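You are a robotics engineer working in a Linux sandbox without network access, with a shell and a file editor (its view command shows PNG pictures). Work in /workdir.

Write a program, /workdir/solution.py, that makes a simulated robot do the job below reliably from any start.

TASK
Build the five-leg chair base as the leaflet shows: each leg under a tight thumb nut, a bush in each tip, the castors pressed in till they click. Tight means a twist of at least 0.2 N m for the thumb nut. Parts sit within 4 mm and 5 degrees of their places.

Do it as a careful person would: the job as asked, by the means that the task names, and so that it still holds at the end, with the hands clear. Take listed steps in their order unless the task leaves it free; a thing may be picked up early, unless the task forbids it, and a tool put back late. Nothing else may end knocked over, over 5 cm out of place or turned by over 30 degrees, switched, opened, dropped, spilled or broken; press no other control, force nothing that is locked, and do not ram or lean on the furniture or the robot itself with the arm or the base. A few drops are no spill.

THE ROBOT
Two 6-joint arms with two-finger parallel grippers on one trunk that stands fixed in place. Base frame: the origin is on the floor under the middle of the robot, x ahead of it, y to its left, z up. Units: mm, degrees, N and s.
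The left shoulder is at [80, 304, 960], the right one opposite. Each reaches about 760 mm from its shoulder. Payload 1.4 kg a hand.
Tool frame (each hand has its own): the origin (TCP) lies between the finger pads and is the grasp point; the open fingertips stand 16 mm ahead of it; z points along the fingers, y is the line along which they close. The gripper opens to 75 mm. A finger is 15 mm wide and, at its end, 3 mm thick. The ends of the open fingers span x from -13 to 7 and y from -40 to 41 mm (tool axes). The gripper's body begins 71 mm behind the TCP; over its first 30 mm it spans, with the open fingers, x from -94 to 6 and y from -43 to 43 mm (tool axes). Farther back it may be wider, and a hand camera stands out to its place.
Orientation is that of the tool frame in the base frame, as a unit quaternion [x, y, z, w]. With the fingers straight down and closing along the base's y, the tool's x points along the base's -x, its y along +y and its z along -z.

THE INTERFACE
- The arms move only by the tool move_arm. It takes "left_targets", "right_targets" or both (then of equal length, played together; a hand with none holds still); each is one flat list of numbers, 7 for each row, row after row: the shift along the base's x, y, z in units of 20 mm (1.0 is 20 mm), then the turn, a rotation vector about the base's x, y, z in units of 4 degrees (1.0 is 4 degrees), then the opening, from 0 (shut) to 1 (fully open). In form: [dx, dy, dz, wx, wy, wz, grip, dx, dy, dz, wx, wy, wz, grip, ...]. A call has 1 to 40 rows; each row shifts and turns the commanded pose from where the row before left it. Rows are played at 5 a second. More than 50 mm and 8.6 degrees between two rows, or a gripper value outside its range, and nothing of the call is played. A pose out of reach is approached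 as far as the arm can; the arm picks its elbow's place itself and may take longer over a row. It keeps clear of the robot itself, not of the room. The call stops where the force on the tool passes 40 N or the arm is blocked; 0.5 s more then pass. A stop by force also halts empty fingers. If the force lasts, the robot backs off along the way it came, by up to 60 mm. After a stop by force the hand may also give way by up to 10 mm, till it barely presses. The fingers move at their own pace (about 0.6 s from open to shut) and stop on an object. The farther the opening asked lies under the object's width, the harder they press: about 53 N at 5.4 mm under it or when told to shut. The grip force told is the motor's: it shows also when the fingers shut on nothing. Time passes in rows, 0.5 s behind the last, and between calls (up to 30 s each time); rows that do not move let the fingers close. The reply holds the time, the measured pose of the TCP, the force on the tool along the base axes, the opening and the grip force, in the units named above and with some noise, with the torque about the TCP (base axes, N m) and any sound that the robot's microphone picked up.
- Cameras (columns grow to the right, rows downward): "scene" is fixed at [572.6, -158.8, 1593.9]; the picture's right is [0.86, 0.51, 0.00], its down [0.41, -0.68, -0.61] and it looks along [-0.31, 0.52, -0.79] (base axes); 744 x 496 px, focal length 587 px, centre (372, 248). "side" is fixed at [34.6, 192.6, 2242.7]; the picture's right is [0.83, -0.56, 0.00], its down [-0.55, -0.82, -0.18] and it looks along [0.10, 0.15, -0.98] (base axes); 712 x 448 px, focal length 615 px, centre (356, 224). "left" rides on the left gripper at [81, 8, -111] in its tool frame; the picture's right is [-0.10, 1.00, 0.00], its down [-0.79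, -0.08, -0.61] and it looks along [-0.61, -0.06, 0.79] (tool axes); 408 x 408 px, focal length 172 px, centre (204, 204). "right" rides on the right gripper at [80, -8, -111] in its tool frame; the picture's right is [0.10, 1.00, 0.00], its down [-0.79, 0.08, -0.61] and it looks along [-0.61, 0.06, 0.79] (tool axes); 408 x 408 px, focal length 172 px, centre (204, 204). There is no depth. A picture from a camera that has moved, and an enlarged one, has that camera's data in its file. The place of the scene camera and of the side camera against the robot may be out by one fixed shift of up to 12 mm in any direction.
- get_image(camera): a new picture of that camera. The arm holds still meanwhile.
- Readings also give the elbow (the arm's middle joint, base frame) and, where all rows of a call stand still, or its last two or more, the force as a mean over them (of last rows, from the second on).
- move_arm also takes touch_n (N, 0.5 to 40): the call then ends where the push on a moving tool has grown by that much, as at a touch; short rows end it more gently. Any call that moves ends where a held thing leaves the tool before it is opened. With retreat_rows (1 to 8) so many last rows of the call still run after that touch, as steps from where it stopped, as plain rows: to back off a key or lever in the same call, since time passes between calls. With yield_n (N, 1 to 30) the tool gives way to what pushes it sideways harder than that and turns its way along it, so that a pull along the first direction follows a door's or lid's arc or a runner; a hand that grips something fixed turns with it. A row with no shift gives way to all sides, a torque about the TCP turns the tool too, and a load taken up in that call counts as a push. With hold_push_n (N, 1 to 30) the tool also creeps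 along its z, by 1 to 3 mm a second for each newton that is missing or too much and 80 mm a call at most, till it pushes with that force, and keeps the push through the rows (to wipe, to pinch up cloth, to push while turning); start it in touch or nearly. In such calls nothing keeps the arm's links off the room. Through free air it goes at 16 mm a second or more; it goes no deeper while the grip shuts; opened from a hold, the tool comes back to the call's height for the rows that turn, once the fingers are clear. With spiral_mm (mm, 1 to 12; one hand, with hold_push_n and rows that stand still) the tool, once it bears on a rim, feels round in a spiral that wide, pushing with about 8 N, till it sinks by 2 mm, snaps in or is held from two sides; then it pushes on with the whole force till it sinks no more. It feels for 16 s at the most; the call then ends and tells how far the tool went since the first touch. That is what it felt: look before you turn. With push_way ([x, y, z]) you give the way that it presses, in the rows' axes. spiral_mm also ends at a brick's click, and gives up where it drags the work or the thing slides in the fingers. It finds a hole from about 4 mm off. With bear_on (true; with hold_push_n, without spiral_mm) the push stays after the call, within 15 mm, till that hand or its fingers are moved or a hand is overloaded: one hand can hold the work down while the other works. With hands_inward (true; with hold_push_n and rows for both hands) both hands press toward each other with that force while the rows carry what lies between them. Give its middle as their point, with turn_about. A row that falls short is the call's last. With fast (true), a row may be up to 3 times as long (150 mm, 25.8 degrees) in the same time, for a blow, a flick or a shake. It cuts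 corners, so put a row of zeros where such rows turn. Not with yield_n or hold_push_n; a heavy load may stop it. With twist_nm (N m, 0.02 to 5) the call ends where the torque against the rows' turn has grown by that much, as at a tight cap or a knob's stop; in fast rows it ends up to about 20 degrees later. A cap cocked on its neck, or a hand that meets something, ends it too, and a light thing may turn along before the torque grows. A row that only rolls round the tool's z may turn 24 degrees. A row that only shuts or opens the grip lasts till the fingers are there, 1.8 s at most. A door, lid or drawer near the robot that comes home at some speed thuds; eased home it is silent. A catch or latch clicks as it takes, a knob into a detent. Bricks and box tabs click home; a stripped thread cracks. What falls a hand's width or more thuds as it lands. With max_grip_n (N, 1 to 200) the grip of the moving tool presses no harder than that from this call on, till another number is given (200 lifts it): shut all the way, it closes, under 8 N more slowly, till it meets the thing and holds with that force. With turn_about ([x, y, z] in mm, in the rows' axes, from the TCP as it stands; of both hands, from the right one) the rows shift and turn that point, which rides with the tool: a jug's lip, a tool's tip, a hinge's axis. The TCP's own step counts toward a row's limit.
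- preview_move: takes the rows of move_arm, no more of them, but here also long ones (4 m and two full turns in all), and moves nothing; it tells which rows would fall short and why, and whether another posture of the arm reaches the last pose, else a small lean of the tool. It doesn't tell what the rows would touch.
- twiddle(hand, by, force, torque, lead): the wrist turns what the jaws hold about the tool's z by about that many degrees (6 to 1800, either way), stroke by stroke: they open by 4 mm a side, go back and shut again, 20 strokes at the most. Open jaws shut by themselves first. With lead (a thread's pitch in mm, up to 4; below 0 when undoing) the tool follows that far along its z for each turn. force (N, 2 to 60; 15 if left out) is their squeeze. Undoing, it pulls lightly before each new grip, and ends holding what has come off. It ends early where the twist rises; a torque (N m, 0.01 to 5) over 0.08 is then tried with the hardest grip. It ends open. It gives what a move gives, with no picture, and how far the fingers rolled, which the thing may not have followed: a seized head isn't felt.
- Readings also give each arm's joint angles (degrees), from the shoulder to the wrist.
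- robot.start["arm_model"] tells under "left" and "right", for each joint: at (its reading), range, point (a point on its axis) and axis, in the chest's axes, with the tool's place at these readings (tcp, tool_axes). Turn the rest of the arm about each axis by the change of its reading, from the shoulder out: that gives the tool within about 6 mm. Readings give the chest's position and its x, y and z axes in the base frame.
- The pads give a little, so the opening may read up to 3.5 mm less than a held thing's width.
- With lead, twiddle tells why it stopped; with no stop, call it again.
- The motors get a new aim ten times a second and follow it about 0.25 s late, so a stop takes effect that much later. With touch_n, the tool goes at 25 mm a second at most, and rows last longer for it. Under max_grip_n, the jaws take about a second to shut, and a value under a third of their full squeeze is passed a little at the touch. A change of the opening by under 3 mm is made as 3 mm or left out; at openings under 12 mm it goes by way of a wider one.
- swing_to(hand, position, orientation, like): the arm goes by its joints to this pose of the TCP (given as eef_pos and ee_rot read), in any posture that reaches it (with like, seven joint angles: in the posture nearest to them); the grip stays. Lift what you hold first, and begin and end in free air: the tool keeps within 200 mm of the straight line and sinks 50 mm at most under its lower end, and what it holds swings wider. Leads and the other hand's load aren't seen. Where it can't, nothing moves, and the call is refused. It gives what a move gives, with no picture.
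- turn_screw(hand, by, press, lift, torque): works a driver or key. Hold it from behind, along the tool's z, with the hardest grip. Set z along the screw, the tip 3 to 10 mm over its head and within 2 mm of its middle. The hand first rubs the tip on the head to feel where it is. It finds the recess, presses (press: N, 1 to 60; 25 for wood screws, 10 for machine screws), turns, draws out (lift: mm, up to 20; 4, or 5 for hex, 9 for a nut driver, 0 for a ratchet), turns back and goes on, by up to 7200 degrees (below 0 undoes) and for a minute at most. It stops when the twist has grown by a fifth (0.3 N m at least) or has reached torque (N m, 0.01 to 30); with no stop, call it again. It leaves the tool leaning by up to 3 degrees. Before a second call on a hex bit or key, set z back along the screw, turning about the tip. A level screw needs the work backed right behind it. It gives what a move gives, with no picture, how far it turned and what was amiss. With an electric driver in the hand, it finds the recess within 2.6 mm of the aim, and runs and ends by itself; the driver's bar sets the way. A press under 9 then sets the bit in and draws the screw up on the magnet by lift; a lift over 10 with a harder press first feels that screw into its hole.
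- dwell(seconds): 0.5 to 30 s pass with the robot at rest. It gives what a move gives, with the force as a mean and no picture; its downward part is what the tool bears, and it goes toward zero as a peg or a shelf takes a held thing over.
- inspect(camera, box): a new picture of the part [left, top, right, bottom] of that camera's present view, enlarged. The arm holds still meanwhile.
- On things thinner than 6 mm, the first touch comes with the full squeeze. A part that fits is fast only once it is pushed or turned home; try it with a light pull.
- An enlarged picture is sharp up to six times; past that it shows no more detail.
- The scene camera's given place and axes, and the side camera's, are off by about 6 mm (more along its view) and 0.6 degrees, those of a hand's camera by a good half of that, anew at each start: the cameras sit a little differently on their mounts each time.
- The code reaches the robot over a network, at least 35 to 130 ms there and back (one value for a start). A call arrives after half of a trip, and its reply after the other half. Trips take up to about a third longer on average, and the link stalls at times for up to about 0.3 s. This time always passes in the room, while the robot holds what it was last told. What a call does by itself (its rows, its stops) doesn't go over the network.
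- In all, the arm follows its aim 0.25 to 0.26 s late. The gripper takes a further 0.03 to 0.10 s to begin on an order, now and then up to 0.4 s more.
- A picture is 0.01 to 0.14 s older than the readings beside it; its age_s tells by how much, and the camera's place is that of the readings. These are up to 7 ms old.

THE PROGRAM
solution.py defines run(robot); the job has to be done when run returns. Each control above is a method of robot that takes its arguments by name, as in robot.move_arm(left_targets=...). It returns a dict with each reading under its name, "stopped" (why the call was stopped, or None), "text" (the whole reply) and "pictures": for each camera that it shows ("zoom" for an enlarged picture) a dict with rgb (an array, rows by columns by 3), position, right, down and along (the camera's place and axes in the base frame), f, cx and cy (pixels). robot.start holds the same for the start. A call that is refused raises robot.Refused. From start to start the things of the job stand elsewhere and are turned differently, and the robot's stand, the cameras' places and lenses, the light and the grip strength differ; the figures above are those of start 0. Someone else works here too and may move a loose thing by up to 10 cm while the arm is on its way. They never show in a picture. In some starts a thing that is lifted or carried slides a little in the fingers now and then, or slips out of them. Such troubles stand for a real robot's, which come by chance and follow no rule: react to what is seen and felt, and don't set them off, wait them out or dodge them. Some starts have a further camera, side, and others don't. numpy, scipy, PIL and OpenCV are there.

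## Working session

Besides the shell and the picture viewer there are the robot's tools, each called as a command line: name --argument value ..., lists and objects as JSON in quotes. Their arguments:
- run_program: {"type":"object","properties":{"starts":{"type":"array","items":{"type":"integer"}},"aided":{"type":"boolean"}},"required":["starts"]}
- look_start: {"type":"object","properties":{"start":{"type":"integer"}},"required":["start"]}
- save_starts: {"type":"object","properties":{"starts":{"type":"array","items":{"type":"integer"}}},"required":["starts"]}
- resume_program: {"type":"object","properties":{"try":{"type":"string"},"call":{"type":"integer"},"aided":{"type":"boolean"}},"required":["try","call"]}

Start 0 reads:
time_s: 0.0
left_eef_pos: [312.1, 360.3, 973.0]
left_ee_rot: [0.009, 1.0, 0.007, 0.001]
left_contact_force: [-0.6, 0.1, -0.3]
left_moment: [0.0, 0.02, 0.0]
left_grip_width: 75.0
left_finger_force: 0.0
left_joint angles: [-11.0, 6.3, 0.0, 99.5, 73.9, 90.7, -12.0]
left_elbow: [108.0, 309.0, 1222.0]
right_eef_pos: [269.1, 33.5, 974.8]
right_ee_rot: [-0.008, 1.0, 0.002, 0.002]
right_contact_force: [-0.2, 0.7, 0.3]
right_moment: [-0.03, 0.02, -0.02]
right_grip_width: 75.0
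right_finger_force: 0.1
right_joint angles: [52.9, 34.2, 0.0, 61.1, 84.4, 90.0, 51.9]
right_elbow: [162.0, -166.1, 1178.1]
chest position: [-0.1, -0.2, 960.1]
chest axes: [[1.0, -0.0002, 0.0], [0.0002, 1.0, 0.0], [0.0, 0.0, 1.0]]
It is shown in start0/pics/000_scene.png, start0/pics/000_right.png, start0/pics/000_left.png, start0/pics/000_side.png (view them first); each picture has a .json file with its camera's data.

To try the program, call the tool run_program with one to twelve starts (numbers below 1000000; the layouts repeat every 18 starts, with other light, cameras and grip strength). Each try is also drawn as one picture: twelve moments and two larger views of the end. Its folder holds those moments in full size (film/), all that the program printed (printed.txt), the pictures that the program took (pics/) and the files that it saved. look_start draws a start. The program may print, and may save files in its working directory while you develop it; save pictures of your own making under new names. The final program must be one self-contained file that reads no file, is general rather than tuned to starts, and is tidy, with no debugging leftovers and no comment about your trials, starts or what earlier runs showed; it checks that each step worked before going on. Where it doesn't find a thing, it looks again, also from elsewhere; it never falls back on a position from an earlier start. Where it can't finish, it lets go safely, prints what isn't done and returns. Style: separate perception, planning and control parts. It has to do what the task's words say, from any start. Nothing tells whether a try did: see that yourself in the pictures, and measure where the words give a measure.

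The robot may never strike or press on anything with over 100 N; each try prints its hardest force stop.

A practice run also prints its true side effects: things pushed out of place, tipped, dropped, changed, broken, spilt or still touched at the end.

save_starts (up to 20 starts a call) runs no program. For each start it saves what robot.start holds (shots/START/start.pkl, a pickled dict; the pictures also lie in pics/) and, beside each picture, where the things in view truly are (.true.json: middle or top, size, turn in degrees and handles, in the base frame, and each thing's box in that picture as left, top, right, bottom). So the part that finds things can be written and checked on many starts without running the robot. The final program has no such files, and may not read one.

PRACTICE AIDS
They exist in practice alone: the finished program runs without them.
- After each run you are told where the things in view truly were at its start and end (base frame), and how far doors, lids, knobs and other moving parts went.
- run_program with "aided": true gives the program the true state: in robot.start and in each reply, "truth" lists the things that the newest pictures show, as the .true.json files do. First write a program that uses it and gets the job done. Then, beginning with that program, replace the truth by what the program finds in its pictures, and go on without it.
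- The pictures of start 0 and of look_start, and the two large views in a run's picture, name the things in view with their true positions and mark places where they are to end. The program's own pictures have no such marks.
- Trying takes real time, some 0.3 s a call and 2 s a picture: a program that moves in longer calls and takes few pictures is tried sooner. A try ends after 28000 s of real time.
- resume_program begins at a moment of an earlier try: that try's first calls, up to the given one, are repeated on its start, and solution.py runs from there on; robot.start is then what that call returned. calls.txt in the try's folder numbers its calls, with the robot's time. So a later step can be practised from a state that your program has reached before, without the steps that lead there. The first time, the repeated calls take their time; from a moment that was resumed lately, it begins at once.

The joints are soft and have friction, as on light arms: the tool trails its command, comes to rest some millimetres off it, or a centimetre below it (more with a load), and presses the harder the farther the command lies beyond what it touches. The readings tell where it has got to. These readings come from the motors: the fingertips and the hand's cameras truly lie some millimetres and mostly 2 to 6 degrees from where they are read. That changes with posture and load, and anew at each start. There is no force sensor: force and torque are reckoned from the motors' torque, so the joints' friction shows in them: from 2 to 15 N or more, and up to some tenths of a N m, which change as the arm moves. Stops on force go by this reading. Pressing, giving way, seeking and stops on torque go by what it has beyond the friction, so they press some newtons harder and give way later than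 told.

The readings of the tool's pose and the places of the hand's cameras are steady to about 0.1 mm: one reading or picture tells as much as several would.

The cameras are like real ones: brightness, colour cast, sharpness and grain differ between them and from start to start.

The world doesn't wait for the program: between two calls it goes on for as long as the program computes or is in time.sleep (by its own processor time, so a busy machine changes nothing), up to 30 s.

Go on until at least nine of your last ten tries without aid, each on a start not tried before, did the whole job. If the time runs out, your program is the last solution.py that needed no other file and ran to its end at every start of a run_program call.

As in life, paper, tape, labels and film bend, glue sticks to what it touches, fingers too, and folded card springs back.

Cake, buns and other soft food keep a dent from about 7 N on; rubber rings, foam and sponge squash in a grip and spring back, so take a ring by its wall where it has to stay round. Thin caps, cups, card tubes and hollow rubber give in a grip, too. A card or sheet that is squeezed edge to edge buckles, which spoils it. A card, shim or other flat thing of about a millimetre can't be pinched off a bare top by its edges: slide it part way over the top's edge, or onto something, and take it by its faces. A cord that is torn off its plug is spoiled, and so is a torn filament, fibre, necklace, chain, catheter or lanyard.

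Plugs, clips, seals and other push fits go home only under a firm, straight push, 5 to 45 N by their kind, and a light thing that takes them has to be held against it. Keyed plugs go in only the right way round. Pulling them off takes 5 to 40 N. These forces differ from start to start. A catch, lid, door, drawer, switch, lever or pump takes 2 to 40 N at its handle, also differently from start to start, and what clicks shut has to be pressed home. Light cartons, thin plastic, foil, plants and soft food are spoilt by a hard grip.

```bash
cd /workdir; ls -laR . | head -50; nproc; free -g; python3 -V; python3 -c "import numpy, scipy, cv2, PIL; print(numpy.__version__, scipy.__version__, cv2.__version__, PIL.__version__)"
```

```text
.:
total 16
drwxr-xr-x  4 agent agent 4096 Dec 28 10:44 .
drwxr-xr-x 22 root  root  4096 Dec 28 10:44 ..
drwxr-xr-x  2 agent agent 4096 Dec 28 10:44 pics
drwxr-xr-x  3 agent agent 4096 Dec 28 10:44 start0

./pics:
total 8
drwxr-xr-x 2 agent agent 4096 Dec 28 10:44 .
drwxr-xr-x 4 agent agent 4096 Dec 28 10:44 ..

./start0:
total 12
drwxr-xr-x 3 agent agent 4096 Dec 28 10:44 .
drwxr-xr-x 4 agent agent 4096 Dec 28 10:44 ..
drwxr-xr-x 2 agent agent 4096 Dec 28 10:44 pics

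./start0/pics:
total 1548
drwxr-xr-x 2 agent agent   4096 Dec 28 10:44 .
drwxr-xr-x 3 agent agent   4096 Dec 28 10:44 ..
-rw-r--r-- 1 agent agent    196 Jan  1  1970 000_left.json
-rw-r--r-- 1 agent agent 237213 Jan  1  1970 000_left.png
-rw-r--r-- 1 agent agent    193 Jan  1  1970 000_right.json
-rw-r--r-- 1 agent agent 261628 Jan  1  1970 000_right.png
-rw-r--r-- 1 agent agent    195 Jan  1  1970 000_scene.json
-rw-r--r-- 1 agent agent 547597 Jan  1  1970 000_scene.png
-rw-r--r-- 1 agent agent    195 Jan  1  1970 000_side.json
-rw-r--r-- 1 agent agent 509983 Jan  1  1970 000_side.png
2
               total        used        free      shared  buff/cache   available
Mem:               3           0           3           0           0           3
Swap:              0           0           0
Python 3.13.15
2.3.5 1.16.1 4.12.0 12.3.0
```

View /workdir/start0/pics/000_scene.png

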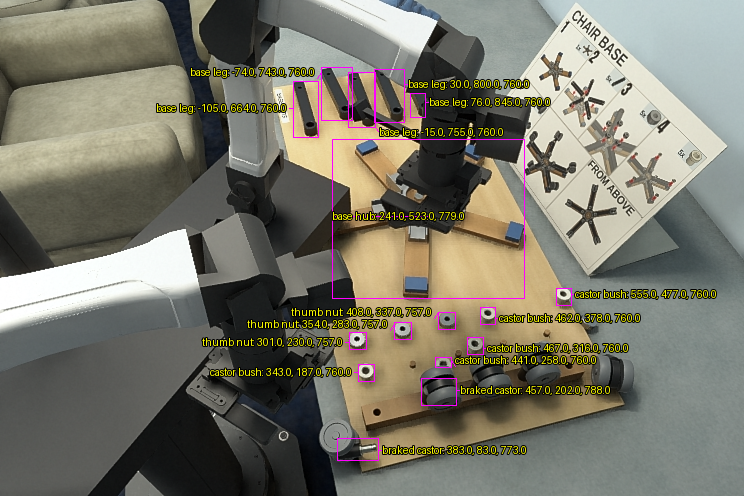

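View /workdir/start0/pics/000_side.png

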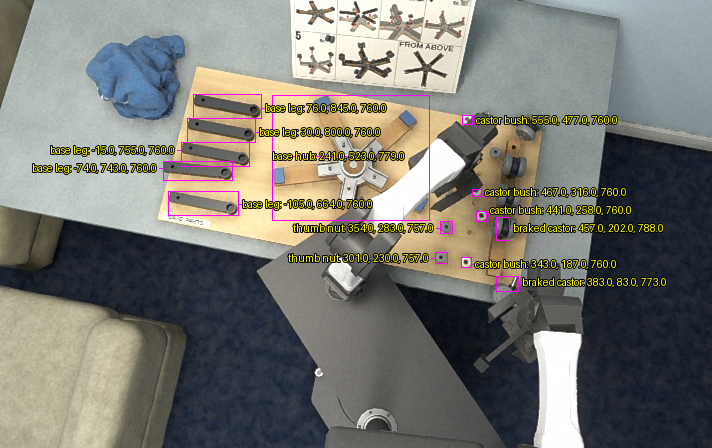

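View /workdir/start0/pics/000_left.png

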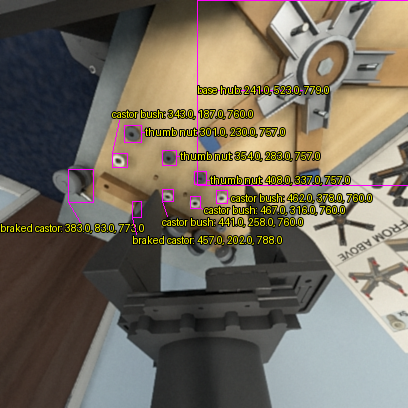

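View /workdir/start0/pics/000_right.png

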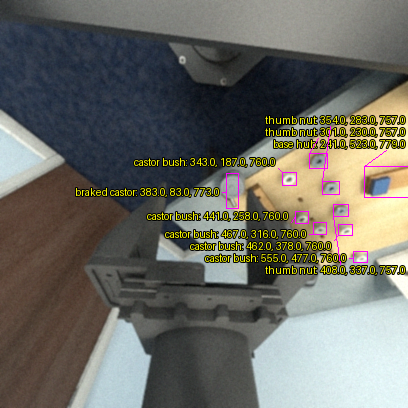

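save_starts --starts '[0,1,2,3,4,5,6,7,8,9,10,11,12,13,14,15,16,17]'

```text
shots/0: start.pkl, pics/000_scene.true.json, pics/000_right.true.json, pics/000_left.true.json, pics/000_side.true.json
shots/1: start.pkl, pics/000_scene.true.json, pics/000_right.true.json, pics/000_left.true.json, pics/000_side.true.json
shots/2: start.pkl, pics/000_scene.true.json, pics/000_right.true.json, pics/000_left.true.json, pics/000_side.true.json
shots/3: start.pkl, pics/000_scene.true.json, pics/000_right.true.json, pics/000_left.true.json, pics/000_side.true.json
shots/4: start.pkl, pics/000_scene.true.json, pics/000_right.true.json, pics/000_left.true.json, pics/000_side.true.json
shots/5: start.pkl, pics/000_scene.true.json, pics/000_right.true.json, pics/000_left.true.json, pics/000_side.true.json
shots/6: start.pkl, pics/000_scene.true.json, pics/000_right.true.json, pics/000_left.true.json, pics/000_side.true.json
shots/7: start.pkl, pics/000_scene.true.json, pics/000_right.true.json, pics/000_left.true.json, pics/000_side.true.json
shots/8: start.pkl, pics/000_scene.true.json, pics/000_right.true.json, pics/000_left.true.json, pics/000_side.true.json
shots/9: start.pkl, pics/000_scene.true.json, pics/000_right.true.json, pics/000_left.true.json, pics/000_side.true.json
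shots/10: start.pkl, pics/000_scene.true.json, pics/000_right.true.json, pics/000_left.true.json, pics/000_side.true.json
shots/11: start.pkl, pics/000_scene.true.json, pics/000_right.true.json, pics/000_left.true.json, pics/000_side.true.json
shots/12: start.pkl, pics/000_scene.true.json, pics/000_right.true.json, pics/000_left.true.json, pics/000_side.true.json
shots/13: start.pkl, pics/000_scene.true.json, pics/000_right.true.json, pics/000_left.true.json, pics/000_side.true.json
shots/14: start.pkl, pics/000_scene.true.json, pics/000_right.true.json, pics/000_left.true.json, pics/000_side.true.json
shots/15: start.pkl, pics/000_scene.true.json, pics/000_right.true.json, pics/000_left.true.json, pics/000_side.true.json
shots/16: start.pkl, pics/000_scene.true.json, pics/000_right.true.json, pics/000_left.true.json, pics/000_side.true.json
shots/17: start.pkl, pics/000_scene.true.json, pics/000_right.true.json, pics/000_left.true.json, pics/000_side.true.json
```

```bash
cd /workdir; cat start0/pics/*.json; ls -R shots | head -40
```

```text
{"position": [233.4, 367.3, 1084.6], "right": [0.1145, 0.9933, 0.0145], "down": [0.784, -0.0994, 0.6127], "along": [0.6101, -0.0588, -0.7902], "f": 171.5, "cx": 204.0, "cy": 204.0, "age_s": 0.034}{"position": [188.7, 24.5, 1085.5], "right": [-0.1135, 0.9935, 0.003], "down": [0.7834, 0.0877, 0.6153], "along": [0.611, 0.0722, -0.7883], "f": 171.5, "cx": 204.0, "cy": 204.0, "age_s": 0.035}{"position": [572.6, -158.8, 1593.9], "right": [0.8594, 0.5112, 0.0], "down": [0.406, -0.6825, -0.6078], "along": [-0.3107, 0.5224, -0.7941], "f": 587.2, "cx": 372.0, "cy": 248.0, "age_s": 0.079}{"position": [34.6, 192.6, 2242.7], "right": [0.8303, -0.5574, 0.0], "down": [-0.5484, -0.8169, -0.1787], "along": [0.0996, 0.1483, -0.9839], "f": 615.4, "cx":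 356.0, "cy": 224.0, "age_s": 0.097}shots:
0
1
10
11
12
13
14
15
16
17
2
3
4
5
6
7
8
9

shots/0:
pics
start.pkl

shots/0/pics:
000_left.json
000_left.png
000_left.true.json
000_right.json
000_right.png
000_right.true.json
000_scene.json
000_scene.png
000_scene.true.json
000_side.json
000_side.png
000_side.true.json

shots/1:
pics
```

```bash
cd /workdir; cat shots/0/pics/000_scene.true.json; echo; python3 -c "
import pickle
d=pickle.load(open('shots/0/start.pkl','rb'))
for k,v in d.items():
    if k=='pictures':
        for c,p in v.items(): print(c,{a:(b.shape if a=='rgb' else b) for a,b in p.items()})
    else: print(k,repr(v))
"
```

```text
{"time_s": 0.0, "things": [{"name": "base hub", "centre": [241.0, 523.0, 779.0], "size": [394.0, 375.0, 60.0], "yaw": -45.0, "tilt": 0, "foot_top_z": [749.0, 809.0], "box": [332, 139, 524, 298]}, {"name": "base leg", "centre": [-105.0, 664.0, 760.0], "size": [168.0, 28.0, 22.0], "yaw": -45.0, "tilt": 0, "foot_top_z": [749.0, 771.0], "box": [293, 81, 318, 137]}, {"name": "castor bush", "centre": [343.0, 187.0, 760.0], "size": [24.0, 23.0, 22.0], "yaw": -45.0, "tilt": 0, "foot_top_z": [749.0, 771.0], "box": [358, 364, 374, 381]}, {"name": "base leg", "centre": [-74.0, 743.0, 760.0], "size": [168.0, 28.0, 22.0], "yaw": -40.0, "tilt": 0, "foot_top_z": [749.0, 771.0], "box": [321, 67, 352, 120]}, {"name": "castor bush", "centre": [467.0, 316.0, 760.0], "size": [24.0, 23.0, 22.0], "yaw": -121.0, "tilt": 0, "foot_top_z": [749.0, 771.0], "box": [467, 337, 483, 354]}, {"name": "base leg", "centre": [-15.0, 755.0, 760.0], "size": [168.0, 28.0, 22.0], "yaw": -45.0, "tilt": 0, "foot_top_z": [749.0, 771.0], "box": [348, 72, 375, 127]}, {"name": "castor bush", "centre": [441.0, 258.0, 760.0], "size": [24.0, 23.0, 22.0], "yaw": -156.0, "tilt":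 0, "foot_top_z": [749.0, 771.0], "box": [435, 357, 451, 367]}, {"name": "base leg", "centre": [30.0, 800.0, 760.0], "size": [168.0, 28.0, 22.0], "yaw": -45.0, "tilt": 0, "foot_top_z": [749.0, 771.0], "box": [374, 69, 404, 122]}, {"name": "castor bush", "centre": [555.0, 477.0, 760.0], "size": [24.0, 23.0, 22.0], "yaw": 115.0, "tilt": 0, "foot_top_z": [749.0, 771.0], "box": [556, 288, 571, 305]}, {"name": "base leg", "centre": [76.0, 845.0, 760.0], "size": [168.0, 28.0, 22.0], "yaw": -45.0, "tilt": 0, "foot_top_z": [749.0, 771.0], "box": [410, 93, 425, 117]}, {"name": "castor bush", "centre": [462.0, 378.0, 760.0], "size": [24.0, 23.0, 22.0], "yaw": 104.0, "tilt": 0, "foot_top_z": [749.0, 771.0], "box": [480, 307, 495, 324]}, {"name": "thumb nut", "centre": [301.0, 230.0, 757.0], "size": [27.0, 27.0, 16.0], "yaw": -45.0, "tilt": 0, "foot_top_z": [749.0, 765.0], "box": [349, 332, 366, 349]}, {"name": "braked castor", "centre": [383.0, 83.0, 773.0], "size": [45.0, 18.0, 71.0], "yaw": 125.0, "tilt": 103, "foot_top_z": [756.0, 790.0], "box": [337, 438, 378, 460]}, {"name": "thumb nut", "centre": [354.0, 283.0, 757.0], "size": [27.0, 27.0, 16.0], "yaw": -45.0, "tilt": 0, "foot_top_z": [749.0, 765.0], "box": [394, 322, 411, 339]}, {"name": "braked castor", "centre": [457.0, 202.0, 788.0], "size": [45.0, 18.0, 71.0], "yaw": 45.0, "tilt": 3, "foot_top_z": [751.0, 825.0], "box": [421, 378, 456, 405]}, {"name": "thumb nut", "centre": [408.0, 337.0, 757.0], "size": [27.0, 27.0, 16.0], "yaw": -45.0, "tilt": 0, "foot_top_z": [749.0, 765.0], "box": [438, 312, 455, 329]}]}
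stopped None
text 'time_s: 0.0\nleft_eef_pos: [312.1, 360.3, 973.0]\nleft_ee_rot: [0.009, 1.0, 0.007, 0.001]\nleft_contact_force: [-0.6, 0.1, -0.3]\nleft_moment: [0.0, 0.02, 0.0]\nleft_grip_width: 75.0\nleft_finger_force: 0.0\nleft_joint angles: [-11.0, 6.3, 0.0, 99.5, 73.9, 90.7, -12.0]\nleft_elbow: [108.0, 309.0, 1222.0]\nright_eef_pos: [269.1, 33.5, 974.8]\nright_ee_rot: [-0.008, 1.0, 0.002, 0.002]\nright_contact_force: [-0.2, 0.7, 0.3]\nright_moment: [-0.03, 0.02, -0.02]\nright_grip_width: 75.0\nright_finger_force: 0.1\nright_joint angles: [52.9, 34.2, 0.0, 61.1, 84.4, 90.0, 51.9]\nright_elbow: [162.0, -166.1, 1178.1]\nchest position: [-0.1, -0.2, 960.1]\nchest axes: [[1.0, -0.0002, 0.0], [0.0002, 1.0, 0.0], [0.0, 0.0, 1.0]]'
time_s 0.0
left_eef_pos [312.1, 360.3, 973.0]
left_ee_rot [0.009, 1.0, 0.007, 0.001]
left_contact_force [-0.6, 0.1, -0.3]
left_moment [0.0, 0.02, 0.0]
left_grip_width 75.0
left_finger_force 0.0
left_joint angles [-11.0, 6.3, 0.0, 99.5, 73.9, 90.7, -12.0]
left_elbow [108.0, 309.0, 1222.0]
right_eef_pos [269.1, 33.5, 974.8]
right_ee_rot [-0.008, 1.0, 0.002, 0.002]
right_contact_force [-0.2, 0.7, 0.3]
right_moment [-0.03, 0.02, -0.02]
right_grip_width 75.0
right_finger_force 0.1
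right_joint angles [52.9, 34.2, 0.0, 61.1, 84.4, 90.0, 51.9]
right_elbow [162.0, -166.1, 1178.1]
chest position [-0.1, -0.2, 960.1]
chest axes [[1.0, -0.0002, 0.0], [0.0002, 1.0, 0.0], [0.0, 0.0, 1.0]]
scene {'position': array([ 572.6, -158.8, 1593.9]), 'right': array([0.8594, 0.5112, 0.    ]), 'down': array([ 0.406 , -0.6825, -0.6078]), 'along': array([-0.3107,  0.5224, -0.7941]), 'f': 587.2, 'cx': 372.0, 'cy': 248.0, 'age_s': 0.079, 'rgb': (496, 744, 3)}
right {'position': array([ 188.7,   24.5, 1085.5]), 'right': array([-0.1135,  0.9935,  0.003 ]), 'down': array([0.7834, 0.0877, 0.6153]), 'along': array([ 0.611 ,  0.0722, -0.7883]), 'f': 171.5, 'cx': 204.0, 'cy': 204.0, 'age_s': 0.035, 'rgb': (408, 408, 3)}
left {'position': array([ 233.4,  367.3, 1084.6]), 'right': array([0.1145, 0.9933, 0.0145]), 'down': array([ 0.784 , -0.0994,  0.6127]), 'along': array([ 0.6101, -0.0588, -0.7902]), 'f': 171.5, 'cx': 204.0, 'cy': 204.0, 'age_s': 0.034, 'rgb': (408, 408, 3)}
side {'position': array([  34.6,  192.6, 2242.7]), 'right': array([ 0.8303, -0.5574,  0.    ]), 'down': array([-0.5484, -0.8169, -0.1787]), 'along': array([ 0.0996,  0.1483, -0.9839]), 'f': 615.4, 'cx': 356.0, 'cy': 224.0, 'age_s': 0.097, 'rgb': (448, 712, 3)}
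arm_model {'left': {'at': [-10.99, 6.25, 0.0, 99.54, 73.92, 90.75, -11.96], 'range': [[-148.0, 173.0], [-88.0, 118.0], [0.0, 0.0], [2.0, 175.0], [-88.0, 88.0], [2.0, 178.0], [-118.0, 118.0]], 'point': [[60.0, 300.0, -40.9], [79.6, 303.8, 0.0], [79.6, 303.8, 0.0], [107.9, 309.3, 262.4], [355.3, 357.3, 253.5], [394.5, 365.0, 179.7], [355.8, 357.9, 144.2]], 'axis': [[0.0, 0.0, -1.0], [-0.1906, 0.9817, 0.0], [0.0, 0.0, 0.0], [-0.1906, 0.9817, 0.0], [-0.1906, 0.9817, 0.0], [0.9816, 0.1906, 0.005], [-0.0025, -0.0137, 0.9999]], 'slides': [False, False, False, False, False, False, False], 'tcp': [312.1, 360.5, 13.1], 'tool_axes': [[-0.9999, 0.0169, -0.0022], [0.0169, 0.9998, 0.0138], [0.0025, 0.0137, -0.9999]]}, 'right': {'at': [52.9, 34.22, 0.0, 61.12, 84.39, 90.05, 51.95], 'range': [[-148.0, 173.0], [-88.0, 118.0], [0.0, 0.0], [2.0, 175.0], [-88.0, 88.0], [2.0, 178.0], [-118.0, 118.0]], 'point': [[60.0, -300.0, -40.9], [72.0, -284.0, 0.0], [72.0, -284.0, 0.0], [161.6, -165.6, 218.3], [312.1, 33.4, 255.2], [336.2, 65.1, 181.4], [312.5, 33.8, 146.0]], 'axis': [[0.0, 0.0, 1.0], [-0.7975, 0.6033, 0.0], [0.0, 0.0, 0.0], [-0.7975, 0.6033, 0.0], [-0.7975, 0.6033, 0.0], [-0.6033, -0.7975, -0.0048], [0.0035, 0.0033, -1.0]], 'slides': [False, False, False, False, False, False, False], 'tcp': [269.0, 33.5, 14.8], 'tool_axes': [[-0.9999, -0.0165, -0.0036], [-0.0166, 0.9999, 0.0033], [0.0035, 0.0033, -1.0]]}}
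```

```bash
cd /workdir; mkdir -p v; python3 -c "
from PIL import Image
for part in range(3):
    W=Image.new('RGB',(744*2,496*3))
    for i in range(6):
        s=part*6+i
        W.paste(Image.open(f'shots/{s}/pics/000_scene.png').resize((744,496)),((i%2)*744,(i//2)*496))
    W.save(f'v/scenes{part}.png')
"; for i in $(seq 0 17); do python3 -c "
import json
from PIL import Image
print($i, Image.open('shots/$i/pics/000_scene.png').size, json.load(open('shots/$i/pics/000_scene.json')), Image.open('shots/$i/pics/000_left.png').size,json.load(open('shots/$i/pics/000_left.json'))['f'])"; done
```

```text
0 (744, 496) {'position': [572.6, -158.8, 1593.9], 'right': [0.8594, 0.5112, 0.0], 'down': [0.406, -0.6825, -0.6078], 'along': [-0.3107, 0.5224, -0.7941], 'f': 587.2, 'cx': 372.0, 'cy': 248.0, 'age_s': 0.079} (408, 408) 171.5
1 (744, 496) {'position': [217.8, -659.8, 1620.2], 'right': [0.885, -0.4656, 0.0], 'down': [-0.3293, -0.626, -0.7069], 'along': [0.3291, 0.6256, -0.7073], 'f': 681.4, 'cx': 372.0, 'cy': 248.0, 'age_s': 0.135} (408, 408) 171.5
2 (744, 496) {'position': [139.1, -779.8, 1942.0], 'right': [0.9554, -0.2954, 0.0], 'down': [-0.2411, -0.7795, -0.5782], 'along': [0.1708, 0.5524, -0.8159], 'f': 672.3, 'cx': 372.0, 'cy': 248.0, 'age_s': 0.019} (408, 408) 171.5
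3 (744, 496) {'position': [574.2, -571.6, 1731.6], 'right': [0.9485, 0.3169, 0.0], 'down': [0.2593, -0.7759, -0.5751], 'along': [-0.1823, 0.5455, -0.8181], 'f': 677.8, 'cx': 372.0, 'cy': 248.0, 'age_s': 0.027} (408, 408) 171.5
4 (744, 496) {'position': [-34.3, 785.7, 1505.8], 'right': [-0.8066, -0.591, 0.0], 'down': [-0.4196, 0.5726, -0.7043], 'along': [0.4163, -0.5681, -0.7099], 'f': 593.2, 'cx': 372.0, 'cy': 248.0, 'age_s': 0.092} (408, 408) 171.5
5 (744, 496) {'position': [-78.7, 1079.4, 1719.1], 'right': [-0.8932, -0.4497, 0.0], 'down': [-0.2955, 0.587, -0.7538], 'along': [0.339, -0.6732, -0.6572], 'f': 676.1, 'cx': 372.0, 'cy': 248.0, 'age_s': 0.062} (408, 408) 171.5
6 (744, 496) {'position': [41.0, 927.8, 1507.5], 'right': [-0.8915, -0.4531, 0.0], 'down': [-0.303, 0.5963, -0.7434], 'along': [0.3368, -0.6627, -0.6688], 'f': 510.3, 'cx': 372.0, 'cy': 248.0, 'age_s': 0.072} (408, 408) 171.5
7 (744, 496) {'position': [-136.4, -567.6, 2022.9], 'right': [0.764, -0.6452, 0.0], 'down': [-0.5297, -0.6272, -0.571], 'along': [0.3684, 0.4363, -0.8209], 'f': 681.4, 'cx': 372.0, 'cy': 248.0, 'age_s': 0.049} (408, 408) 171.5
8 (744, 496) {'position': [161.3, 918.2, 1582.0], 'right': [-0.8995, -0.437, 0.0], 'down': [-0.306, 0.63, -0.7138], 'along': [0.3119, -0.642, -0.7004], 'f': 559.1, 'cx': 372.0, 'cy': 248.0, 'age_s': 0.03} (408, 408) 171.5
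9 (744, 496) {'position': [257.2, -296.4, 1882.5], 'right': [0.854, -0.5202, 0.0], 'down': [-0.4826, -0.7923, -0.3732], 'along': [0.1942, 0.3187, -0.9277], 'f': 570.8, 'cx': 372.0, 'cy': 248.0, 'age_s': 0.076} (408, 408) 171.5
10 (744, 496) {'position': [26.5, -634.3, 1805.3], 'right': [0.857, -0.5153, 0.0], 'down': [-0.3787, -0.6297, -0.6783], 'along': [0.3496, 0.5813, -0.7348], 'f': 681.4, 'cx': 372.0, 'cy': 248.0, 'age_s': 0.021} (408, 408) 171.5
11 (744, 496) {'position': [-37.5, 843.3, 1389.1], 'right': [-0.7923, -0.6102, 0.0], 'down': [-0.3696, 0.4799, -0.7957], 'along': [0.4855, -0.6304, -0.6057], 'f': 583.6, 'cx': 372.0, 'cy': 248.0, 'age_s': 0.106} (408, 408) 171.5
12 (744, 496) {'position': [-68.4, 768.6, 2007.1], 'right': [-0.8189, -0.5739, 0.0], 'down': [-0.488, 0.6964, -0.5263], 'along': [0.302, -0.431, -0.8503], 'f': 681.4, 'cx': 372.0, 'cy': 248.0, 'age_s': 0.075} (408, 408) 171.5
13 (744, 496) {'position': [-85.4, -858.3, 1810.3], 'right': [0.8175, -0.5759, 0.0], 'down': [-0.4002, -0.5681, -0.7191], 'along': [0.4141, 0.5879, -0.6949], 'f': 681.4, 'cx': 372.0, 'cy': 248.0, 'age_s': 0.092} (408, 408) 171.5
14 (744, 496) {'position': [89.5, -647.2, 1898.8], 'right': [0.8699, -0.4933, 0.0], 'down': [-0.3882, -0.6846, -0.617], 'along': [0.3043, 0.5367, -0.787], 'f': 681.4, 'cx': 372.0, 'cy': 248.0, 'age_s': 0.05} (408, 408) 171.5
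15 (744, 496) {'position': [488.6, 992.2, 1423.2], 'right': [-0.9986, -0.0531, 0.0], 'down': [-0.0331, 0.6233, -0.7813], 'along': [0.0415, -0.7802, -0.6242], 'f': 475.4, 'cx': 372.0, 'cy': 248.0, 'age_s': 0.05} (408, 408) 171.5
16 (744, 496) {'position': [29.0, 960.2, 1108.3], 'right': [-0.8445, -0.5355, 0.0], 'down': [-0.1486, 0.2343, -0.9607], 'along': [0.5145, -0.8114, -0.2775], 'f': 664.5, 'cx': 372.0, 'cy': 248.0, 'age_s': 0.077} (408, 408) 171.5
17 (744, 496) {'position': [139.8, 874.7, 1591.0], 'right': [-0.9433, -0.3319, 0.0], 'down': [-0.2621, 0.7451, -0.6133], 'along': [0.2035, -0.5785, -0.7899], 'f': 517.6, 'cx': 372.0, 'cy': 248.0, 'age_s': 0.096} (408, 408) 171.5
```

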